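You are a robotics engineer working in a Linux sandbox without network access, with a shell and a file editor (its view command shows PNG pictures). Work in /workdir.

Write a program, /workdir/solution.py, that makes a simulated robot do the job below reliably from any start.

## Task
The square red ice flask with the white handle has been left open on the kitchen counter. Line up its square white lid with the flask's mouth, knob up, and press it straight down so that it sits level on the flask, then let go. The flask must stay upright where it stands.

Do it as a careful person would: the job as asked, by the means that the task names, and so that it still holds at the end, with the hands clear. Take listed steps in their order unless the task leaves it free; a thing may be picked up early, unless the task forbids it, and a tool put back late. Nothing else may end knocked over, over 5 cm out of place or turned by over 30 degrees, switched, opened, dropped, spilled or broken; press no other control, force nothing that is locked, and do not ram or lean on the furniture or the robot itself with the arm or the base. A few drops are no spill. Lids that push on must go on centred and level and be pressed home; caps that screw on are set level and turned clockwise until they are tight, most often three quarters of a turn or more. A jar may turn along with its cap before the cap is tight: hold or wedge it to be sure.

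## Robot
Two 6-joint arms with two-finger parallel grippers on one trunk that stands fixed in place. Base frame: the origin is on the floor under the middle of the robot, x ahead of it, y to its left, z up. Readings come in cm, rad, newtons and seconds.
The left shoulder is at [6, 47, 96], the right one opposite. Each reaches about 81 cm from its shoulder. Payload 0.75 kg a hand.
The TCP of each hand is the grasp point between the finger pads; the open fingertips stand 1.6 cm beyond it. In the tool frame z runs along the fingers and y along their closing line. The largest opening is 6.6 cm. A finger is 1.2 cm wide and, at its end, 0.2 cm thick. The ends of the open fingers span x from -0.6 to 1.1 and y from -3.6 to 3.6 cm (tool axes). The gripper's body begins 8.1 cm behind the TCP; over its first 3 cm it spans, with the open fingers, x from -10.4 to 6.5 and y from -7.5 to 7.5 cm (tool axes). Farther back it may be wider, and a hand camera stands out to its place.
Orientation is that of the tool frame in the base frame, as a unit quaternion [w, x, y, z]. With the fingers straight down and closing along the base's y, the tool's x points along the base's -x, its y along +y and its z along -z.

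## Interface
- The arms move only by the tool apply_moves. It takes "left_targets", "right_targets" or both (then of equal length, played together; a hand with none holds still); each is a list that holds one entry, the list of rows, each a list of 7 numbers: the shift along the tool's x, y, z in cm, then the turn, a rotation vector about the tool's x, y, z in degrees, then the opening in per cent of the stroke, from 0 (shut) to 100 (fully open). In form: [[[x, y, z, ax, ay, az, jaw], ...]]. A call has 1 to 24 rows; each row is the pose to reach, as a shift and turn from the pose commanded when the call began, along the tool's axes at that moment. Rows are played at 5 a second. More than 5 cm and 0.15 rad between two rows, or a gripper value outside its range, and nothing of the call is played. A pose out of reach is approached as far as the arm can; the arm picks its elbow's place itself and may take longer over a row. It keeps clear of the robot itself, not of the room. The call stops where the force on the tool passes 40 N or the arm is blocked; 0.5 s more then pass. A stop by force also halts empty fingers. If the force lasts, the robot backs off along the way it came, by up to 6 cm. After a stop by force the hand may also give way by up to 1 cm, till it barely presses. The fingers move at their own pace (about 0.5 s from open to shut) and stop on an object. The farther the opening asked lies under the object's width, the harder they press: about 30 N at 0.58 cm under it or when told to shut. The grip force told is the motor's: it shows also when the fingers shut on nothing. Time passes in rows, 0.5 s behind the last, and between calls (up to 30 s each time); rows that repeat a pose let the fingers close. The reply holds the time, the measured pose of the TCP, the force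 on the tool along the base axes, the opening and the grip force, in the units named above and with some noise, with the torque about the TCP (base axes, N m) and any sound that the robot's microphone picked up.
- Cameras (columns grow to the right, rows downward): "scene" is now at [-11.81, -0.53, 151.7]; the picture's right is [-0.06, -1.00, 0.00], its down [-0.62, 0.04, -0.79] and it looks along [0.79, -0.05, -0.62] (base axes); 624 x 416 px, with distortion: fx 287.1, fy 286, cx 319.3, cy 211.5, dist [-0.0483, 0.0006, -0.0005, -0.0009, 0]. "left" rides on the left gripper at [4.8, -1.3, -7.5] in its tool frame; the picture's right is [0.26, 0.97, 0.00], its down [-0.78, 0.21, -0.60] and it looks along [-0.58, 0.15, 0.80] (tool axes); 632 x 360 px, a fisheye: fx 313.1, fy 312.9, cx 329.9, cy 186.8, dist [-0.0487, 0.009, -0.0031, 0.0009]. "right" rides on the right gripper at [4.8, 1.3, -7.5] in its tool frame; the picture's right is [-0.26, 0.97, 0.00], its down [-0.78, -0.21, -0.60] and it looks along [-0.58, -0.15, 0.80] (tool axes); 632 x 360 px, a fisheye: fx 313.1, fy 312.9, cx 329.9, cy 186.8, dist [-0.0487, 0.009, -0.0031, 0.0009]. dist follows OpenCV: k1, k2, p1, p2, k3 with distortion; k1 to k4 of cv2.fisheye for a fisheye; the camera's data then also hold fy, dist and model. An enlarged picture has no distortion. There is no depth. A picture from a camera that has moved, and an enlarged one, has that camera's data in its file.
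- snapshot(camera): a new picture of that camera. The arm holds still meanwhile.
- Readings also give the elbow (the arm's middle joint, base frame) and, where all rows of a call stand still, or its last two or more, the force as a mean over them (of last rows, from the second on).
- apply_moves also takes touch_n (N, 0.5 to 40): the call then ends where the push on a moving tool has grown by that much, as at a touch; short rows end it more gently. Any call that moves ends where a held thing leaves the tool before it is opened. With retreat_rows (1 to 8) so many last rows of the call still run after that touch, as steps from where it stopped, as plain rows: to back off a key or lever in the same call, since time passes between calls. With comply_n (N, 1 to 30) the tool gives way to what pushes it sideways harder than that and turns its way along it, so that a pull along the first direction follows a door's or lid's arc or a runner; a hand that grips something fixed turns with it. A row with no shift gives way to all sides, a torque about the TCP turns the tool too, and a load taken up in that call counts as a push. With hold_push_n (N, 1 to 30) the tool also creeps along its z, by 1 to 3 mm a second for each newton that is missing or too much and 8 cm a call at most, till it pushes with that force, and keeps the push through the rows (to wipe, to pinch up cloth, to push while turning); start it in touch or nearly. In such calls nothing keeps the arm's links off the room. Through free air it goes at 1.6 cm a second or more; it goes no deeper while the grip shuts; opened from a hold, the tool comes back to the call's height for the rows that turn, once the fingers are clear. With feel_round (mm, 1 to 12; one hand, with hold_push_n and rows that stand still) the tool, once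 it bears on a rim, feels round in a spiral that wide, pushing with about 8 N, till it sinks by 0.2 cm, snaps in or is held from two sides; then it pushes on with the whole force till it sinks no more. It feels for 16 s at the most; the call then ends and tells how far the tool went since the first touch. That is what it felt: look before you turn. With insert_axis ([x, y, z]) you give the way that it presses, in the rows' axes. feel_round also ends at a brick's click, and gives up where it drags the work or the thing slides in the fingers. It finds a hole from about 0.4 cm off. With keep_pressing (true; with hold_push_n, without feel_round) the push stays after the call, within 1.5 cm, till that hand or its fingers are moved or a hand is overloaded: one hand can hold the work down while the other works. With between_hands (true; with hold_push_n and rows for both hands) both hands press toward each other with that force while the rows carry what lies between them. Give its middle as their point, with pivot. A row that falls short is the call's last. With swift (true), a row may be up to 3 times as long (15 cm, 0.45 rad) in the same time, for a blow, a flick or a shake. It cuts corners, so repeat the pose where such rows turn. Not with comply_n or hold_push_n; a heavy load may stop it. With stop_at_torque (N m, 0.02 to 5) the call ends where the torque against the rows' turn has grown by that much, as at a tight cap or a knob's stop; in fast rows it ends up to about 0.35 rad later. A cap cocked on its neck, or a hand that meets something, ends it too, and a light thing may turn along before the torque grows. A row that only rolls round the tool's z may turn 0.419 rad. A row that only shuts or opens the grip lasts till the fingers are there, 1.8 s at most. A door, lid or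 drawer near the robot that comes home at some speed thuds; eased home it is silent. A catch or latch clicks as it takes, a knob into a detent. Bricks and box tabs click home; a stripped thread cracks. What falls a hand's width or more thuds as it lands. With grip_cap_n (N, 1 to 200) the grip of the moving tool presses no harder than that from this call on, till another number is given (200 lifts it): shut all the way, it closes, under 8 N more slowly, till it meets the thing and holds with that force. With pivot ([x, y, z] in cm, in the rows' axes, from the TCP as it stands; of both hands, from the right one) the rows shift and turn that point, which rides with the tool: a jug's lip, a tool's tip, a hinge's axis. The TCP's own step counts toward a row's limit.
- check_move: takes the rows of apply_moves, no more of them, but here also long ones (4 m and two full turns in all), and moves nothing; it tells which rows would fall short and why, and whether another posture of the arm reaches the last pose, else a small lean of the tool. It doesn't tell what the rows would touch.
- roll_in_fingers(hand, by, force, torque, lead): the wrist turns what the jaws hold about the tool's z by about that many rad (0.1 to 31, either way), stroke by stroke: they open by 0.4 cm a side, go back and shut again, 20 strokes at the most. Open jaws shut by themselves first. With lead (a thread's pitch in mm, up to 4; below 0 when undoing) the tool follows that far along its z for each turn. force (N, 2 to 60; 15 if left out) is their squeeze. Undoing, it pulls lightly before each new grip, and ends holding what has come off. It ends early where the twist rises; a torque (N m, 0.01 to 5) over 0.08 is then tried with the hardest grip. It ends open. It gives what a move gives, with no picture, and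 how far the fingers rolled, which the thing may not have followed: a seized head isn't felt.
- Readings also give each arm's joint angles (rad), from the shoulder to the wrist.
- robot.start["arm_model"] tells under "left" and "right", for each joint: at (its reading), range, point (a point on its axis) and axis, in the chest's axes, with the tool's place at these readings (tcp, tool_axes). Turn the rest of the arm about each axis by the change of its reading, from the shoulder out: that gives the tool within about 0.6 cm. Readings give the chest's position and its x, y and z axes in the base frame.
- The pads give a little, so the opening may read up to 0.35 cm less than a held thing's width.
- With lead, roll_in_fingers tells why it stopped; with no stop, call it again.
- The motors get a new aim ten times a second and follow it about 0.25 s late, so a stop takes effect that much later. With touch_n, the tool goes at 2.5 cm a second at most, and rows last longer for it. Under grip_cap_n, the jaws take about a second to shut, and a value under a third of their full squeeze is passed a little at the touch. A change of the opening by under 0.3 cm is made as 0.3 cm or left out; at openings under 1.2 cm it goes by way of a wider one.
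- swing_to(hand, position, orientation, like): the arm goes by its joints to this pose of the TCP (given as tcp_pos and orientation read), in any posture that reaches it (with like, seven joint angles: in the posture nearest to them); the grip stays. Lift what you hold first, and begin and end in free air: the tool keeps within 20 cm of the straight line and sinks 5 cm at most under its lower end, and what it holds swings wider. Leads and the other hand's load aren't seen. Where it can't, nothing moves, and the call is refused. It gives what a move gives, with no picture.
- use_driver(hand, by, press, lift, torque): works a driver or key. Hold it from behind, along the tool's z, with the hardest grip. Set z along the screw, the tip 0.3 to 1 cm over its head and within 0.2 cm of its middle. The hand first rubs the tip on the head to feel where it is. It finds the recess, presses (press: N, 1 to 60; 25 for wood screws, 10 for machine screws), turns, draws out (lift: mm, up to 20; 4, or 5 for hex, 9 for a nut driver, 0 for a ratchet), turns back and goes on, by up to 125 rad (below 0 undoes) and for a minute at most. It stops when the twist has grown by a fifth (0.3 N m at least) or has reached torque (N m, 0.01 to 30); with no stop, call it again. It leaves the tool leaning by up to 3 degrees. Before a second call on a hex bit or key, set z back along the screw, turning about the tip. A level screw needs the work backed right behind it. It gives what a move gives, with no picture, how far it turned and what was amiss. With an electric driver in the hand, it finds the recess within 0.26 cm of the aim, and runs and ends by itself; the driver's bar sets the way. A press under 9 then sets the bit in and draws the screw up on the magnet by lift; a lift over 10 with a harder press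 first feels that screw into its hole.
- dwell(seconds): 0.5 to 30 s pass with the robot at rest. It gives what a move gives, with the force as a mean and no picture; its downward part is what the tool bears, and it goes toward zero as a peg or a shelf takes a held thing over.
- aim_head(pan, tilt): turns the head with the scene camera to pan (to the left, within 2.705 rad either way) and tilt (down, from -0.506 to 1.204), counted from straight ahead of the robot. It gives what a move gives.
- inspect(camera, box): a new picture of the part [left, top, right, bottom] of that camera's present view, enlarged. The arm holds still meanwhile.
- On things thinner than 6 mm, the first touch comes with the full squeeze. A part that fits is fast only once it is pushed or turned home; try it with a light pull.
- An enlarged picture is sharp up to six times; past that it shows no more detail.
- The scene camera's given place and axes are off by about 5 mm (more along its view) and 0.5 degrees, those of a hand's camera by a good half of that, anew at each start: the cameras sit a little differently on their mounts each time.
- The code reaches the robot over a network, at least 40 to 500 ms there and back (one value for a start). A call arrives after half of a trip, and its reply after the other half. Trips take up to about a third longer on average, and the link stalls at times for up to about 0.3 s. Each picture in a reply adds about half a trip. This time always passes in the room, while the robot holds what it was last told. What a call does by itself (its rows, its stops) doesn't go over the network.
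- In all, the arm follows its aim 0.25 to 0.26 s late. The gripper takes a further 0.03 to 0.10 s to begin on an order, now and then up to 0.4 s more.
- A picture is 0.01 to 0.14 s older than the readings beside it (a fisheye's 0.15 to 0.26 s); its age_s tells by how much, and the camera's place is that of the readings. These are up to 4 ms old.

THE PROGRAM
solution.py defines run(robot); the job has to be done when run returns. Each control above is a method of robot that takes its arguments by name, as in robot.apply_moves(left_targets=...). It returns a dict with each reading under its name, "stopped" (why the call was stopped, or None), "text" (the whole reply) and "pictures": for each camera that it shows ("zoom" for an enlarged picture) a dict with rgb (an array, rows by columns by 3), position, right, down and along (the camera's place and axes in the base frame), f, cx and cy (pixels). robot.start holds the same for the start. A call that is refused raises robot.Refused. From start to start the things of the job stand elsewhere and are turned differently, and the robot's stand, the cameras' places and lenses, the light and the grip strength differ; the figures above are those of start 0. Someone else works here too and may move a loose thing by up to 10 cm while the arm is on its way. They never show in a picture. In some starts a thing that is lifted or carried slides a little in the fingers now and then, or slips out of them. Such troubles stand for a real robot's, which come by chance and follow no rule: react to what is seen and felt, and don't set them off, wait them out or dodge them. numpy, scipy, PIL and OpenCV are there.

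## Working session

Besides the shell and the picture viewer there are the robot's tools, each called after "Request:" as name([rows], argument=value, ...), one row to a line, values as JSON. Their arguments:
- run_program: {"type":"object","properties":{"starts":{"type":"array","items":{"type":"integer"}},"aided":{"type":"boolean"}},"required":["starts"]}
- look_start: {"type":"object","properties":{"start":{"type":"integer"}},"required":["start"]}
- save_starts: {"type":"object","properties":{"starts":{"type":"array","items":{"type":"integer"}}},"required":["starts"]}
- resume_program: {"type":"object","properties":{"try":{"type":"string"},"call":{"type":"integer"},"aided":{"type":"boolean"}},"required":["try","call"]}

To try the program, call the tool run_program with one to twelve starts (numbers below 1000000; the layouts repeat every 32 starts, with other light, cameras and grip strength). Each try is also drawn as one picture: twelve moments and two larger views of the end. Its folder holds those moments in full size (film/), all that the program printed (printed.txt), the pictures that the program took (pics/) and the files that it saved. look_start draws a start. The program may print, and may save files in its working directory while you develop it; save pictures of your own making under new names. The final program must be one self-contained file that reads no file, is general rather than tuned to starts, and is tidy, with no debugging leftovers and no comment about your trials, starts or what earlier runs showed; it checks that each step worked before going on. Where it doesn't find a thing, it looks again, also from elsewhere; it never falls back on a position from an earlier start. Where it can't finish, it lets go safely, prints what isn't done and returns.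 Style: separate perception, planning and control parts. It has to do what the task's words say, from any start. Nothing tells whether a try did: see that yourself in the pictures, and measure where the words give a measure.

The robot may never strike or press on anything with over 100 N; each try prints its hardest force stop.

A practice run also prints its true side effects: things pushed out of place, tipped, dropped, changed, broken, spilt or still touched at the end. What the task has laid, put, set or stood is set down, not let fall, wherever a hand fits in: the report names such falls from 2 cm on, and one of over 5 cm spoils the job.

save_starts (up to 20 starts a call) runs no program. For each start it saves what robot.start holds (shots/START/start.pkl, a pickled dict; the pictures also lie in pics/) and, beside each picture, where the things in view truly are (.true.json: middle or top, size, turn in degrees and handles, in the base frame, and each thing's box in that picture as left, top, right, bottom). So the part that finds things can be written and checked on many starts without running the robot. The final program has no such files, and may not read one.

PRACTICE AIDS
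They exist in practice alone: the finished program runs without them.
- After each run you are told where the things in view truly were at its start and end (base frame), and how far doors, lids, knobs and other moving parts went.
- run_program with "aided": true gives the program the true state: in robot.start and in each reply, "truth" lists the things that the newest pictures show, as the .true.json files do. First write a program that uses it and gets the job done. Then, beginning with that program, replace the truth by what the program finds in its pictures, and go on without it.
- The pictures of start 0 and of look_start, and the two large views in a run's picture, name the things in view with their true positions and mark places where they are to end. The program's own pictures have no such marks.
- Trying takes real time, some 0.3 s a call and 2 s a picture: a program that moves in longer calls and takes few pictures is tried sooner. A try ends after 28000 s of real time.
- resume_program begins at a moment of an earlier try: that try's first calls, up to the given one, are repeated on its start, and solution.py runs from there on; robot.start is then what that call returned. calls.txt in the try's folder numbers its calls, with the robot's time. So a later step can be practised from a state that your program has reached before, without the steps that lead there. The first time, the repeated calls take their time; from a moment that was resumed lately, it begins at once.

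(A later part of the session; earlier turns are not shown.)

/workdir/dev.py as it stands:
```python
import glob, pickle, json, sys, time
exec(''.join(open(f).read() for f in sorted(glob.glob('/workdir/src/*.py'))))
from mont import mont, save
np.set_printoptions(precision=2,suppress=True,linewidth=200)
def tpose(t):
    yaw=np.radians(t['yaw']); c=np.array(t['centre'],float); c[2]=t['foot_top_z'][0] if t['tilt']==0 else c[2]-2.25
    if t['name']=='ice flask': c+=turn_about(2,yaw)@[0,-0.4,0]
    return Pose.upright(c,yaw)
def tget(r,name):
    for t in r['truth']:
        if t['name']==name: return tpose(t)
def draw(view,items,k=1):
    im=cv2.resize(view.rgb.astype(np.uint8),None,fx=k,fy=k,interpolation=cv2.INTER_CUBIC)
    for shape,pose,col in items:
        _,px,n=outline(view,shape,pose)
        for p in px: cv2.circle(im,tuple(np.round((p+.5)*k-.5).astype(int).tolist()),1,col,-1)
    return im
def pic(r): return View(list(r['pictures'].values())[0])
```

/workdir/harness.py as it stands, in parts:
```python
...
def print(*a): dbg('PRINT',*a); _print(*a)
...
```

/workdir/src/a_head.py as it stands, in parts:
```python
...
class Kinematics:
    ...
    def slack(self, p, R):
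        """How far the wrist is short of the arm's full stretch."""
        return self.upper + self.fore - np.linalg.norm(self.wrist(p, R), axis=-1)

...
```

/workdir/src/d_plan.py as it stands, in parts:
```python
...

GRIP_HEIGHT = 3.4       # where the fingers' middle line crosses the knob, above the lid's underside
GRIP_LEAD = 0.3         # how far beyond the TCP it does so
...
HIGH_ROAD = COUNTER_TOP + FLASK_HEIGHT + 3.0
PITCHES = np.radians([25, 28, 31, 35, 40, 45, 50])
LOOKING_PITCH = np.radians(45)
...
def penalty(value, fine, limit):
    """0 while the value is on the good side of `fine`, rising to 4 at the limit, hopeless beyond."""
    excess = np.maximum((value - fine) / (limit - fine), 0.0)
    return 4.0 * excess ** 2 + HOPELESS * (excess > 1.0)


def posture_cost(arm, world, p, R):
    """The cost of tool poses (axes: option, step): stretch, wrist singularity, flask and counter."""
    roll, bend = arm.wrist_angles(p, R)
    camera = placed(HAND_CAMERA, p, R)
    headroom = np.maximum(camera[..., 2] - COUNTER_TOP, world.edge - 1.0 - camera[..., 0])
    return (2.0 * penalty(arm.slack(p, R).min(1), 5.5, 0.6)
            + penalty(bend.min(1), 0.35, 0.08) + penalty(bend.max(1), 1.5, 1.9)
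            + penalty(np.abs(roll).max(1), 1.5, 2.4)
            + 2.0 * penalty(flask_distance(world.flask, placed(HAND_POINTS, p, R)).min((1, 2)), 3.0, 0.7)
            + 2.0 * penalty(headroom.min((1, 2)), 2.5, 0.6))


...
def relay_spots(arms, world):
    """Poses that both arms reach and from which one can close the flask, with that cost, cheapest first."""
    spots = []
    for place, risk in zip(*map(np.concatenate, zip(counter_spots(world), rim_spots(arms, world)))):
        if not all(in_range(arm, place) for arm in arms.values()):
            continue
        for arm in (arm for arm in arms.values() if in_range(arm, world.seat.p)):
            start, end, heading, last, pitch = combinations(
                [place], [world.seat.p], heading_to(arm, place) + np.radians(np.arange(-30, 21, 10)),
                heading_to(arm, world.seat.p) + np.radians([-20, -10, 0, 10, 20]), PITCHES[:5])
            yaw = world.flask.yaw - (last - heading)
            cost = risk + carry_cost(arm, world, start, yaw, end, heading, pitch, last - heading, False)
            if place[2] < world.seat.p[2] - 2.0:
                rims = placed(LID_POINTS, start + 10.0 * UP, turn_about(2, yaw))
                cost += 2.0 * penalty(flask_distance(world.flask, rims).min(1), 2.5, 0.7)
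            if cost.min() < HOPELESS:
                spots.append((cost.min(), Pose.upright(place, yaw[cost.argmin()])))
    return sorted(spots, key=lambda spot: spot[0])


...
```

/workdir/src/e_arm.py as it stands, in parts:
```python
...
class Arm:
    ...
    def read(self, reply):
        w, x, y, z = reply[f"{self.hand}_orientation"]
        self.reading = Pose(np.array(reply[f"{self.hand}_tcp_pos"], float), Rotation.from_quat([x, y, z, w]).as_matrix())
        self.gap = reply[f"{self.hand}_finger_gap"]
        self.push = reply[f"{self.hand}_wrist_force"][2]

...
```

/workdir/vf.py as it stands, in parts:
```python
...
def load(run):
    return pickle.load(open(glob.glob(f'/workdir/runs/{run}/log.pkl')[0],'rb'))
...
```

```bash
cd /workdir && grep -v -E "truth|calib" runs/012_start3/dbg.txt | cut -c1-175 | sed -n '4,75p'
```

```text
PLAN left head -1 pitch 28 turn -38 goal [61.23 -1.88 99.56] yaw -28.4 tilt 0.0 closes True cost 9.6
  move #7 t12 l p[ 50.28  18.62 106.85] wr 48.1 F[-11.7, 12.4, -6.2] gap 6.59 miss [0.03 0.19 0.24] [-0.3 -0.5  0.1]
  move #8 t14 l p[56.08 18.56 93.9 ] wr 47.6 F[-13.3, 10.1, 0.7] gap 6.59 miss [-0.17  0.19 -0.46] [0.8 0.6 0.1]
    fit lid pic 8 sup 1.00 [64.06 17.93 83.96] yaw 12.9 tilt 4.5 d [ 0.6  -0.37 -0.79]
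  move #10 t17 l p[61.24 18.34 90.3 ] wr 48.1 F[-14.6, 9.4, 4.3] gap 6.59 miss [ 0.04  0.01 -0.19] [-0.2  0.1  0. ]
    fit lid pic 10 sup 0.64 [64.19 18.41 84.34] yaw 12.4 tilt 4.5 d [0.06 0.69 0.26]
  move #12 t19 l p[61.25 18.36 90.15] wr 47.9 F[16.7, -10.9, -9.0] gap 6.59 miss [ 0.05  0.04 -0.34] [0.3 0.3 0.1]
  move #13 t20 l p[63.14 18.35 88.9 ] wr 49.3 F[-15.8, 10.5, 5.1] gap 6.59 miss [-0.06  0.05  0.21] [ 0.3 -0.4  0.1]
  bear 4.0 #14 t22 l p[63.17 18.34 88.85] wr 49.4 F[1.0, -0.1, 8.6] gap 6.59 True
  bear -2.0 #15 t24 l p[63.17 18.35 88.31] wr 49.4 F[-2.5, 2.4, 2.7] gap 6.59 True
  grip 0.0 #16 t26 l p[63.16 18.34 88.32] wr 49.4 F[-1.5, 0.8, 2.3] gap 2.66
   handpic 16
  move #18 t27 l p[63.11 18.32 90.56] wr 49.5 F[1.3, -0.7, -9.7] gap 2.66 miss [-0.09  0.02 -0.73] [-0.3  0.4  0.1]
  !! call 19 apply_moves stopped in row 7 (left hand): the held thing left the tool; the commanded pose is now the measured one []
  raised in move Setback('the lid has slipped out of the fingers')
PRINT Trying again: the lid has slipped out of the fingers.
  bear -4.0 #20 t32 l p[63.18 17.74 99.83] wr 51.3 F[3.8, -3.4, -4.8] gap 0.00 True
  grip 100.0 #21 t33 l p[63.21 17.64 99.97] wr 51.2 F[8.5, -5.6, -2.6] gap 6.55
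  move #22 t34 l p[ 61.24  17.9  103.34] wr 50.3 F[18.4, -12.4, -2.0] gap 6.55 miss [0.03 0.19 1.17] [-0.6 -1.   0.1]
  move #23 t36 l p[ 55.92  17.91 107.2 ] wr 52.7 F[0.0, 2.3, -8.7] gap 6.55 miss [-0.35  0.01  1.16] [-0.4 -0.8 -0.2]
  move #24 t38 l p[ 50.11  18.21 109.34] wr 49.7 F[15.2, -12.5, 4.7] gap 6.55 miss [-0.16  0.09  1.3 ] [-1.1 -1.   0. ]
  move #25 t42 l p[ 37.47  49.44 112.86] wr 40.7 F[9.0, -1.1, 1.4] gap 6.55 miss [-0.53  0.08  0.86] [-0.5 -1.6  0.2]
    fit flask pic 26 sup 0.98 [61.22 -1.79 84.56] yaw -28.4 tilt 0.3 d [ 0.43 -0.08 -0.  ]
    fit lid pic 27 sup 0.96 [63.18 18.17 84.72] yaw 7.2 tilt 0.4 d [ 0.98 -0.33 -0.28]
SURVEY edge 49.2 flask [61.22 -1.79 84.56] yaw -28.4 tilt 0.3 lid [63.18 18.17 84.72] yaw 7.2 tilt 0.4 misfit [20.14 35.61  0.44]
PLAN left head -5 pitch 31 turn -36 goal [61.23 -1.87 99.56] yaw -28.4 tilt 0.0 closes True cost 9.8
  move #29 t48 l p[ 49.49  19.36 107.9 ] wr 47.7 F[-12.8, 10.8, -6.4] gap 6.55 miss [-0.52  0.1   1.29] [-0.3 -0.9  0.4]
  move #30 t50 l p[56.04 18.6  94.38] wr 47.4 F[-14.4, 9.9, 0.5] gap 6.55 miss [ 0.05 -0.16  0.05] [-0.1 -0.  -0.1]
    fit lid pic 30 sup 1.00 [63.72 17.67 83.97] yaw 11.0 tilt 4.8 d [-0.18 -0.86 -0.89]
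  move #32 t54 l p[61.07 18.21 90.75] wr 47.9 F[-15.4, 9.1, 4.8] gap 6.55 miss [ 0.14 -0.14  0.28] [-0.1 -0.1 -0.2]
    fit lid pic 32 sup 0.74 [63.95 18.16 84.42] yaw 10.9 tilt 4.7 d [0.17 0.58 0.37]
  move #34 t55 l p[61.27 18.09 91.91] wr 47.7 F[17.8, -11.0, -6.1] gap 6.55 miss [ 0.33 -0.26  1.44] [-1.  -1.5 -0.1]
  move #35 t56 l p[60.91 18.31 91.29] wr 47.4 F[5.6, -2.9, 3.1] gap 6.55 miss [-0.03 -0.04  0.82] [-0.6 -1.  -0.2]
  move #36 t58 l p[60.91 18.28 91.07] wr 47.5 F[-15.4, 9.1, 4.1] gap 6.55 miss [-0.03 -0.07  0.6 ] [-0.3 -0.2 -0. ]
  move #37 t60 l p[63.   18.17 88.92] wr 49.1 F[-14.4, 7.3, 7.4] gap 6.55 miss [ 0.07 -0.02  0.25] [-0.  -0.4 -0.2]
  bear 4.0 #38 t61 l p[63.01 18.2  88.88] wr 49.1 F[3.0, -1.9, 0.7] gap 6.55 True
  bear -2.0 #39 t63 l p[63.   18.19 88.3 ] wr 49.1 F[-1.3, 1.3, -3.0] gap 6.55 True
  grip 0.0 #40 t65 l p[63.01 18.2  88.33] wr 49.2 F[3.4, -3.1, -0.2] gap 2.66
   handpic 40
  move #42 t66 l p[63.09 18.   92.27] wr 49.5 F[0.3, 1.7, -9.6] gap 2.66 miss [ 0.16 -0.19  0.99] [-0.3 -0.9 -0.7]
  move #43 t69 l p[ 62.77  17.34 106.94] wr 53.4 F[0.0, 0.9, -10.7] gap 2.66 miss [-0.06  0.19  0.82] [-0.7 -1.1  0.6]
  move #44 t72 l p[ 60.53  -1.39 107.38] wr 60.3 F[-22.5, 21.2, -9.1] gap 2.66 miss [-0.5   0.32  1.26] [-0.  -1.   0.1]
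    fit lid pic 44 sup 0.95 [ 60.82  -0.98 103.39] yaw -24.8 tilt 1.1 d [ 0.14  0.56 -0.43]
  move #46 t74 l p[ 60.61  -1.78 105.65] wr 60.0 F[3.6, -5.4, 6.4] gap 2.66 miss [-0.49 -0.06  1.24] [-0.2 -0.  -0.3]
  move #47 t75 l p[ 61.19  -1.7  103.84] wr 59.8 F[7.9, -6.8, 6.6] gap 2.66 miss [ 0.09  0.02 -0.57] [-0.  -0.  -0.2]
  move #48 t76 l p[ 61.    -1.79 103.65] wr 59.9 F[-23.8, 21.3, -8.6] gap 2.66 miss [-0.1  -0.07 -0.76] [ 0.5  0.5 -0. ]
  move #49 t77 l p[ 60.93  -1.78 104.99] wr 60.1 F[-27.9, 23.1, -8.0] gap 2.66 miss [-0.17 -0.06  0.58] [ 0.   0.1 -0.2]
    fit lid pic 49 sup 0.84 [ 61.06  -1.99 101.32] yaw -28.9 tilt 0.1 d [ 0.01 -0.06 -0.12]
  !! call 51 apply_moves stopped in row 3 (left hand): the force on the tool passed its limit at 40 N (the readings are from after the stop); the commanded pose is now the mea
  move #52 t80 l p[ 60.96  -1.77 105.82] wr 60.1 F[-27.2, 22.2, -8.4] gap 2.66 miss [-0.14 -0.05  1.41] [-0.8 -0.7 -0.2]
  move #53 t81 l p[ 61.17  -1.72 104.25] wr 59.9 F[-17.2, 14.9, -5.0] gap 2.66 miss [ 0.07 -0.   -0.16] [-0.1 -0.3  0. ]
    fit lid pic 53 sup 0.84 [ 61.25  -1.9  100.69] yaw -28.4 tilt 0.2 d [-0.07 -0.01 -0.01]
  !! call 55 apply_moves stopped in row 4 (left hand): the force on the tool passed its limit at 40 N (the readings are from after the stop); the commanded pose is now the mea
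  move #56 t84 l p[ 61.    -1.73 104.27] wr 59.7 F[-12.7, 9.6, -0.9] gap 2.66 miss [-0.09 -0.01  0.96] [-0.4 -0.5  0.1]
  bear 4.0 #57 t86 l p[ 61.02  -1.69 103.94] wr 59.6 F[-27.8, 24.1, -8.9] gap 2.66 True
  bear 4.0 #59 t88 l p[ 61.16  -1.53 103.89] wr 59.6 F[1.1, 0.8, 3.5] gap 2.66 True
    fit lid pic 60 sup 0.83 [62.38 -1.87 99.59] yaw -28.5 tilt 1.3 d [ 1.05 -0.2   0.02]
  move #62 t89 l p[ 62.21  -1.79 105.14] wr 60.3 F[-23.9, 21.6, -8.9] gap 2.66 miss [ 0.04 -0.11  0.81] [-0.4 -0.3 -0. ]
    fit lid pic 62 sup 0.91 [ 62.33  -1.89 101.75] yaw -28.0 tilt 1.7 d [-0.11  0.11  0.16]
  !! call 64 apply_moves stopped in row 4 (left hand): the force on the tool passed its limit at 40 N (the readings are from after the stop); the commanded pose is now the mea
  !! call 65 apply_moves stopped in row 2 (left hand): the force on the tool passed its limit at 40 N (the readings are from after the stop); the commanded pose is now the mea
  !! call 66 apply_moves stopped in row 2 (left hand): the force on the tool passed its limit at 40 N (the readings are from after the stop); the commanded pose is now the mea
  move #67 t94 l p[ 61.27  -1.68 104.98] wr 59.8 F[-10.4, 10.1, -0.9] gap 2.66 miss [0.17 0.04 0.56] [-0.4 -0.7  0.4]
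  !! call 68 apply_moves stopped in row 2 (left hand): the force on the tool passed its limit at 40 N (the readings are from after the stop); the commanded pose is now the mea
  !! call 69 apply_moves stopped in row 2 (left hand): the force on the tool passed its limit at 40 N (the readings are from after the stop); the commanded pose is now the mea
  move #70 t98 l p[ 61.17  -1.78 105.61] wr 59.9 F[-6.0, 4.3, -0.8] gap 2.66 miss [ 0.07 -0.06  1.19] [-0.8 -1.1 -0.2]
  move #71 t99 l p[ 61.1   -1.76 104.16] wr 59.7 F[10.9, -10.6, 6.6] gap 2.66 miss [-0.   -0.04 -0.26] [-0.   0.2 -0.3]
  move #72 t100 l p[ 61.13  -1.58 104.3 ] wr 59.7 F[16.3, -12.9, -2.7] gap 2.66 miss [ 0.03  0.14 -0.12] [0.1 0.1 0.3]
    fit lid pic 72 sup 0.83 [ 61.18  -1.74 100.8 ] yaw -28.2 tilt 0.3 d [-0.07 -0.01  0.05]
  !! call 74 apply_moves stopped in row 2 (left hand): the force on the tool passed its limit at 40 N (the readings are from after the stop); the commanded pose is now the mea
  move #75 t102 l p[ 61.14  -1.68 104.27] wr 59.5 F[7.5, -7.0, 6.6] gap 2.66 miss [0.05 0.04 0.96] [-0.5 -0.3  0.3]
  bear 4.0 #76 t104 l p[ 61.17  -1.7  104.18] wr 59.6 F[6.2, -5.1, 4.4] gap 2.66 True
```

```bash
cd /workdir && python3 - <<'E'
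from dev import *
log,fits=pickle.load(open('runs/012_start3/log.pkl','rb'))
for k,(n,kw,r) in enumerate(log):
    if r.get('stopped'): print(k+1,r['left_wrist_force'],r['left_tcp_pos'],log[k-1][2].get('left_tcp_pos'),r['stopped'][30:200] if k<52 else r['stopped'][130:260])
E
grep -v -E "truth|calib" runs/012_start3/dbg.txt | cut -c1-175 | tail -22
```

```text
19 [6.5, -4.2, 2.1] [63.99, 18.13, 100.0] [63.92, 18.74, 90.76] the held thing left the tool; the commanded pose is now the measured one
51 [14.4, -13.6, 5.9] [61.68, -1.87, 105.72] None the force on the tool passed its limit at 40 N (the readings are from after the stop); the commanded pose is now the measured one
55 [-24.6, 20.8, -9.4] [61.64, -1.68, 105.44] None  pose is now the measured one
64 [-28.0, 23.0, -8.5] [61.38, -1.95, 105.96] None  pose is now the measured one
65 [10.3, -10.7, 5.1] [61.26, -1.81, 105.98] [61.38, -1.95, 105.96]  pose is now the measured one
66 [-11.4, 10.3, -1.8] [60.98, -1.63, 106.55] [61.26, -1.81, 105.98]  pose is now the measured one
68 [7.1, -6.3, 2.0] [61.01, -1.83, 105.87] [61.11, -1.73, 106.5]  pose is now the measured one
69 [-20.7, 16.8, -8.7] [60.8, -1.63, 107.0] [61.01, -1.83, 105.87]  pose is now the measured one
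74 [-22.3, 19.4, -10.3] [60.91, -1.59, 105.83] None  pose is now the measured one
81 [-27.8, 23.5, -10.8] [60.47, -1.74, 107.78] None  pose is now the measured one
82 [-21.4, 19.8, -9.6] [60.29, -1.57, 107.47] [60.47, -1.74, 107.78]  pose is now the measured one
83 [-19.8, 18.3, -9.9] [60.12, -1.53, 107.56] [60.29, -1.57, 107.47]  pose is now the measured one
91 [-6.8, 6.7, -2.7] [60.63, -1.73, 106.22] [60.65, -1.68, 106.52]  pose is now the measured one
94 [-22.4, 20.0, -9.7] [60.66, -1.7, 106.85] None  pose is now the measured one
95 [9.7, -8.6, 3.1] [60.69, -1.74, 106.49] [60.66, -1.7, 106.85]  pose is now the measured one
102 [3.1, -1.9, 1.0] [60.23, -1.65, 108.35] None  pose is now the measured one
110 [14.1, -12.8, 6.1] [60.55, -1.62, 106.69] [60.69, -1.79, 106.82]  pose is now the measured one
117 [-17.0, 15.1, -8.7] [61.26, -1.57, 106.11] None  pose is now the measured one
130 [-7.4, 6.9, -3.8] [59.85, -0.48, 108.93] [61.41, -1.92, 105.72]  pose is now the measured one
132 [-25.3, 23.4, -11.6] [59.59, -0.18, 110.48] [59.83, -0.43, 109.48]  pose is now the measured one
    fit lid pic 115 sup 0.85 [ 61.14  -1.76 101.11] yaw -27.9 tilt 0.2 d [-0.17  0.07  0.17]
  !! call 117 apply_moves stopped in row 5 (left hand): the force on the tool passed its limit at 40 N (the readings are from after the stop); the commanded pose is now the me
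  move #118 t142 l p[ 61.12  -1.59 104.4 ] wr 59.8 F[-25.7, 25.1, -9.3] gap 2.63 miss [0.02 0.13 1.09] [-0.5 -0.3  0.4]
  bear 4.0 #119 t144 l p[ 61.07  -1.6  104.4 ] wr 59.8 F[-25.1, 23.7, -9.3] gap 2.63 True
    fit lid pic 120 sup 0.72 [62.94 -2.11 99.6 ] yaw -28.9 tilt 2.0 d [ 1.73 -0.33  0.04]
  move #122 t146 l p[ 62.77  -1.78 105.41] wr 60.3 F[-20.1, 18.8, -6.7] gap 2.63 miss [0.03 0.07 1.07] [-0.6 -0.7  0.2]
  bear 4.0 #123 t147 l p[ 62.74  -1.78 105.55] wr 60.4 F[-19.8, 17.5, -7.0] gap 2.63 True
  bear 12.0 #125 t149 l p[ 62.91  -1.89 103.33] wr 60.4 F[3.8, -3.4, 5.3] gap 2.63 True
  bear 26.0 #127 t151 l p[ 63.1   -2.1  101.42] wr 60.6 F[0.3, -0.2, 20.1] gap 2.63 True
  bear -4.0 #128 t153 l p[ 63.    -2.05 102.54] wr 60.6 F[-2.5, 2.7, -3.5] gap 2.63 True
  grip 100.0 #129 t154 l p[ 63.    -2.05 102.65] wr 60.6 F[-1.4, 1.5, -2.6] gap 6.59
  !! call 130 apply_moves stopped in row 3 (left hand): the force on the tool passed its limit at 40 N (the readings are from after the stop); the commanded pose is now the me
  move #131 t157 l p[ 61.42  -0.56 106.41] wr 59.6 F[-25.8, 24.1, -9.8] gap 6.59 miss [-0.07  0.18  1.56] [-0.8 -0.8  0.2]
  !! call 132 apply_moves stopped in row 4 (left hand): the force on the tool passed its limit at 40 N (the readings are from after the stop); the commanded pose is now the me
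  move #133 t159 l p[ 57.83   2.57 109.34] wr 56.8 F[22.6, -21.4, 8.8] gap 6.59 miss [0.11 0.02 0.69] [-0.3 -0.5 -0.1]
  move #134 t161 l p[ 53.35   6.36 111.81] wr 57.4 F[-0.8, 0.1, -8.4] gap 6.59 miss [ 0.12 -0.1   1.1 ] [-1.  -1.2  0.2]
  move #135 t166 l p[ 37.5   49.33 112.8 ] wr 42.1 F[12.7, -1.0, 8.9] gap 6.59 miss [-0.5  -0.03  0.8 ] [-0.6 -1.9 -0.2]
    fit lid pic 136 sup 0.90 [60.89 -1.75 99.59] yaw -27.1 tilt 0.4 d [ 0.19 -0.25  0.02]
    fit flask pic 136 sup 0.97 [61.2  -1.77 84.56] yaw -28.3 tilt 0.3 d [ 0.4  -0.53  0.  ]
SURVEY edge 49.2 flask [61.2  -1.77 84.56] yaw -28.3 tilt 0.3 lid [60.89 -1.75 99.59] yaw -27.1 tilt 0.4 misfit [0.33 1.22 0.39]
PRINT The lid is pressed onto the flask.
END t 166.3 calls 137
```

```bash
cd /workdir && python3 - <<'E'
p='src/d_plan.py'; s=open(p).read()
s=s.replace("GRIP_HEIGHT = 3.4 ","GRIP_HEIGHT = 3.9 ")
s=s.replace("""    return (2.0 * penalty(arm.slack(p, R).min(1), 5.5, 0.6)
""","""    slack = arm.slack(p, R).min(1)
    return (2.0 * penalty(slack, 5.5, 0.6) + 3.0 * penalty(slack, 3.0, 0.6)
""")
open(p,'w').write(s)
E
python3 tplan.py | sed 's/\[ /[/g' | cut -c1-230
```

```text
0 e55.6 0.9s l [4.  3.5] h-57(-26) p40 tip0 t31 c0.2 | r CLOSE h29(-14) p28 tip17 t-15 c1.6 wr [53.9 54.8 54.8 56.5 56.7 56.2 54.9 53.8]
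1 e49.9 1.2s l [5.5 5. ] h-57(-22) p45 tip0 t39 c0.3 | r CLOSE h28(-18) p31 tip11 t-15 c0.8 wr [52.9 53.5 53.9 55.6 55.8 56.4 52.3 51.2]
2 e50.2 4.0s l [5.5 8. ] h-57(-26) p45 tip0 t37 c0.3 | r CLOSE h26(-22) p25 tip20 t-14 c5.1 wr [55.9 56.5 55.9 57.5 57.7 56.5 50.2 49.1]
3 e49.3 1.3s l RIM3.5 h-5(22) p28 tip0 t-35 c2.0 wr [48.3 48.  47.6 49.1 49.4 53.4 56.9 55.9] | r CLOSE h51(10) p25 tip0 t-3 c1.3 wr [53.3 56.2 53.9 55.1 56.  56.  56.5 55.5]
4 e49.5 1.9s l [5.5 9.5] h-1(30) p40 tip0 t-18 c0.1 | r CLOSE h39(-10) p28 tip20 t-5 c4.2 wr [54.3 55.5 55.5 57.3 57.5 56.7 56.8 55.8]
5 e49.2 1.3s l [7.  3.5] h15(34) p40 tip0 t-41 c0.3 | r CLOSE h31(-14) p31 tip9 t-6 c0.4 wr [51.7 52.5 52.9 54.6 54.9 55.9 53.1 52. ]
6 e49.7 0.1s r CLOSE h26(-18) p31 tip0 t-36 c0.4 wr [50.6 50.9 51.3 52.9 53.2 55.2 50.1 48.9]
7 e50.5 1.4s l [7.  0.5] h-63(-42) p40 tip0 t35 c0.3 | r CLOSE h29(-14) p35 tip6 t14 c0.5 wr [50.8 51.4 52.6 54.3 54.6 56.  50.1 48.8]
8 e55.1 1.5s l RIM4.5 h-49(-18) p25 tip0 t4 c21.1 wr [46.8 46.6 45.7 47.4 47.5 52.8 59.8 58.9] | r CLOSE h28(-10) p31 tip0 t-4 c0.2 wr [50.2 53.9 52.  53.  54.1 54.1 54.8 53.7]
9 e56.0 1.7s l [3. 8.] h-11(14) p40 tip0 t12 c0.0 | r CLOSE h32(-14) p25 tip20 t-24 c9.6 wr [56.2 55.9 56.9 58.7 58.9 58.  55.  54. ]
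10 e49.6 1.1s l [5.5 5. ] h-19(14) p40 tip0 t9 c0.0 | r CLOSE h29(-18) p31 tip11 t25 c1.0 wr [52.7 53.3 53.7 55.4 55.6 56.1 53.  51.8]
11 e49.7 1.0s l RIM2.5 h-49(-22) p28 tip0 t-3 c2.5 wr [46.2 45.6 45.1 46.6 46.9 51.2 57.3 56.3] | r CLOSE h31(-10) p28 tip3 t8 c1.5 wr [53.5 56.4 54.9 56.  57.1 56.3 57.  56. ]
12 e49.9 1.7s l [5.5 9.5] h-51(-22) p40 tip0 t-8 c0.0 | r CLOSE h39(-10) p25 tip20 t-15 c7.6 wr [54.6 55.8 55.2 57.1 57.2 56.7 57.9 56.9]
13 e50.9 1.3s l [7. 2.] h-50(-26) p40 tip0 t-10 c0.0 | r CLOSE h29(-14) p35 tip11 t-17 c0.6 wr [51.9 52.6 53.9 55.6 55.9 56.1 56.2 55.1]
14 e50.0 1.4s l RIM3.5 h-51(-22) p28 tip0 t-4 c1.8 wr [46.5 45.9 45.4 47.  47.2 52.2 56.8 55.8] | r CLOSE h19(-22) p35 tip0 t-3 c0.1 wr [50.9 53.9 52.9 53.6 54.8 54.8 55.  53.8]
15 e48.5 1.5s l [7.  6.5] h-49(-14) p40 tip0 t-10 c0.0 | r CLOSE h33(-14) p31 tip9 t-26 c1.0 wr [53.2 54.1 54.6 56.3 56.5 56.4 50.8 49.6]
16 e50.1 1.3s l [5.5 3.5] h-56(-22) p40 tip0 t-1 c0.0 | r CLOSE h24(-22) p31 tip9 t-16 c0.5 wr [53.  53.3 53.6 55.2 55.4 56.  49.5 48.3]
17 e50.6 1.2s l RIM3.5 h-8(18) p28 tip0 t-17 c2.9 wr [47.2 47.  46.7 48.3 48.5 52.7 57.5 56.5] | r CLOSE h32(-10) p25 tip3 t7 c2.4 wr [54.  56.  54.8 55.9 56.9 56.2 57.  56.1]
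18 e50.0 1.3s l RIM3.5 h1(26) p28 tip0 t-43 c2.5 wr [48.1 47.4 46.8 48.3 48.5 53.3 57.3 56.3] | r CLOSE h35(-6) p28 tip0 t7 c0.3 wr [51.3 55.1 52.5 53.6 54.7 54.7 55.  54. ]
19 e48.9 1.9s l [7. 2.] h-35(2) p40 tip0 t-18 c0.2 | r CLOSE h22(-22) p31 tip0 t22 c0.2 wr [52.2 52.5 52.8 54.3 54.6 55.  46.3 45. ]
20 e50.8 0.1s r CLOSE h26(-18) p31 tip6 t-19 c0.6 wr [53.2 53.8 54.3 55.9 56.2 56.2 52.8 51.6]
21 e49.6 2.0s l [4.  9.5] h-57(-26) p45 tip0 t37 c0.3 | r CLOSE h36(-14) p28 tip17 t-5 c1.8 wr [54.1 55.1 55.  56.8 57.  56.6 55.2 54.2]
22 e55.4 1.3s l [5.5 3.5] h-54(-26) p35 tip0 t-1 c0.0 | r CLOSE h33(-10) p28 tip20 t-15 c4.8 wr [54.2 55.3 55.3 57.1 57.3 56.4 58.  57. ]
23 e49.5 1.1s l [7.  3.5] h9(34) p40 tip0 t-36 c0.2 | r CLOSE h35(-10) p35 tip11 t3 c0.4 wr [51.4 52.3 53.6 55.3 55.7 56.  55.1 54. ]
24 e50.6 2.9s l [4.  9.5] h-51(-26) p40 tip0 t-5 c0.0 | r CLOSE h31(-18) p25 tip20 t-15 c4.4 wr [55.3 56.2 55.6 57.3 57.5 56.9 54.4 53.4]
25 e49.0 2.1s l [4. 8.] h-48(-22) p45 tip0 t40 c0.3 | r CLOSE h31(-18) p28 tip14 t-5 c0.7 wr [53.4 54.1 54.  55.7 55.9 56.2 55.6 54.6]
26 e50.6 1.1s l [5.5 6.5] h14(30) p40 tip0 t-36 c0.2 | r CLOSE h25(-22) p25 tip17 t-14 c3.3 wr [55.2 55.7 55.1 56.7 56.9 56.4 50.1 49. ]
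27 e48.2 2.6s l [5.5 9.5] h-8(26) p40 tip0 t-12 c0.0 | r CLOSE h36(-14) p28 tip17 t-15 c2.0 wr [54.1 55.1 55.1 56.8 57.  56.5 55.2 54.2]
28 e50.2 1.2s l [7. 2.] h-57(-26) p40 tip0 t40 c0.3 | r CLOSE h30(-14) p31 tip9 t-5 c0.5 wr [51.4 52.1 52.6 54.3 54.5 56.  53.3 52.2]
29 e49.4 1.3s l [7.  0.5] h-47(-26) p40 tip0 t-13 c0.0 | r CLOSE h25(-18) p35 tip9 t4 c0.4 wr [50.8 51.2 52.3 53.9 54.2 55.9 55.7 54.6]
30 e49.9 2.3s l [4. 8.] h-11(18) p40 tip0 t4 c0.0 | r CLOSE h27(-22) p25 tip14 t-14 c2.3 wr [54.8 55.4 54.7 56.3 56.5 56.5 50.3 49.2]
31 e51.9 1.4s l RIM4.5 h-40(-14) p25 tip0 t-9 c11.0 wr [43.3 42.8 41.8 43.6 43.8 51.  58.5 57.5] | r CLOSE h37(-2) p28 tip0 t-4 c0.8 wr [52.  56.  53.5 54.6 55.6 55.6 56.3 55.3]
```

```bash
cd /workdir && python3 - <<'E'
p='src/d_plan.py'; s=open(p).read()
s=s.replace("PITCHES = np.radians([25, 28,","PITCHES = np.radians([19, 22, 25, 28,")
s=s.replace("PITCHES[:5])","PITCHES[:7])")
open(p,'w').write(s)
E
python3 tplan.py | sed 's/\[ /[/g' | cut -c1-230 | grep -E "p19|p22|RIM"
```

```text
3 e49.3 1.9s l RIM3.5 h-5(22) p28 tip0 t-35 c2.0 wr [48.3 48.  47.6 49.1 49.4 53.4 56.9 55.9] | r CLOSE h51(10) p25 tip0 t-3 c1.3 wr [53.3 56.2 53.9 55.1 56.  56.  56.5 55.5]
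8 e55.1 2.2s l RIM4.5 h-53(-22) p22 tip0 t4 c17.3 wr [47.7 47.3 45.9 47.6 47.7 52.6 59.2 58.3] | r CLOSE h28(-10) p31 tip0 t-4 c0.2 wr [50.2 53.9 52.  53.  54.1 54.1 54.8 53.7]
9 e56.0 2.1s l [3. 8.] h-11(14) p40 tip0 t12 c0.0 | r CLOSE h32(-14) p22 tip20 t-24 c8.1 wr [56.2 55.9 56.5 58.3 58.4 57.7 54.3 53.4]
11 e49.7 1.6s l RIM2.5 h-49(-22) p28 tip0 t-3 c2.5 wr [46.2 45.6 45.1 46.6 46.9 51.2 57.3 56.3] | r CLOSE h31(-10) p28 tip3 t8 c1.5 wr [53.5 56.4 54.9 56.  57.1 56.3 57.  56. ]
14 e50.0 2.3s l RIM3.5 h-51(-22) p28 tip0 t-4 c1.8 wr [46.5 45.9 45.4 47.  47.2 52.2 56.8 55.8] | r CLOSE h19(-22) p35 tip0 t-3 c0.1 wr [50.9 53.9 52.9 53.6 54.8 54.8 55.  53.8]
17 e50.6 1.7s l RIM3.5 h-8(18) p28 tip0 t-17 c2.9 wr [47.2 47.  46.7 48.3 48.5 52.7 57.5 56.5] | r CLOSE h32(-10) p25 tip3 t7 c2.4 wr [54.  56.  54.8 55.9 56.9 56.2 57.  56.1]
18 e50.0 2.1s l RIM3.5 h1(26) p28 tip0 t-43 c2.5 wr [48.1 47.4 46.8 48.3 48.5 53.3 57.3 56.3] | r CLOSE h35(-6) p28 tip0 t7 c0.3 wr [51.3 55.1 52.5 53.6 54.7 54.7 55.  54. ]
24 e50.6 2.9s l [4. 8.] h-51(-26) p40 tip0 t-6 c0.0 | r CLOSE h27(-22) p22 tip17 t-14 c2.9 wr [55.2 55.8 54.7 56.4 56.5 56.6 54.3 53.4]
31 e51.9 2.0s l RIM4.5 h-40(-14) p25 tip0 t-9 c11.0 wr [43.3 42.8 41.8 43.6 43.8 51.  58.5 57.5] | r CLOSE h37(-2) p28 tip0 t-4 c0.8 wr [52.  56.  53.5 54.6 55.6 55.6 56.3 55.3]
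```

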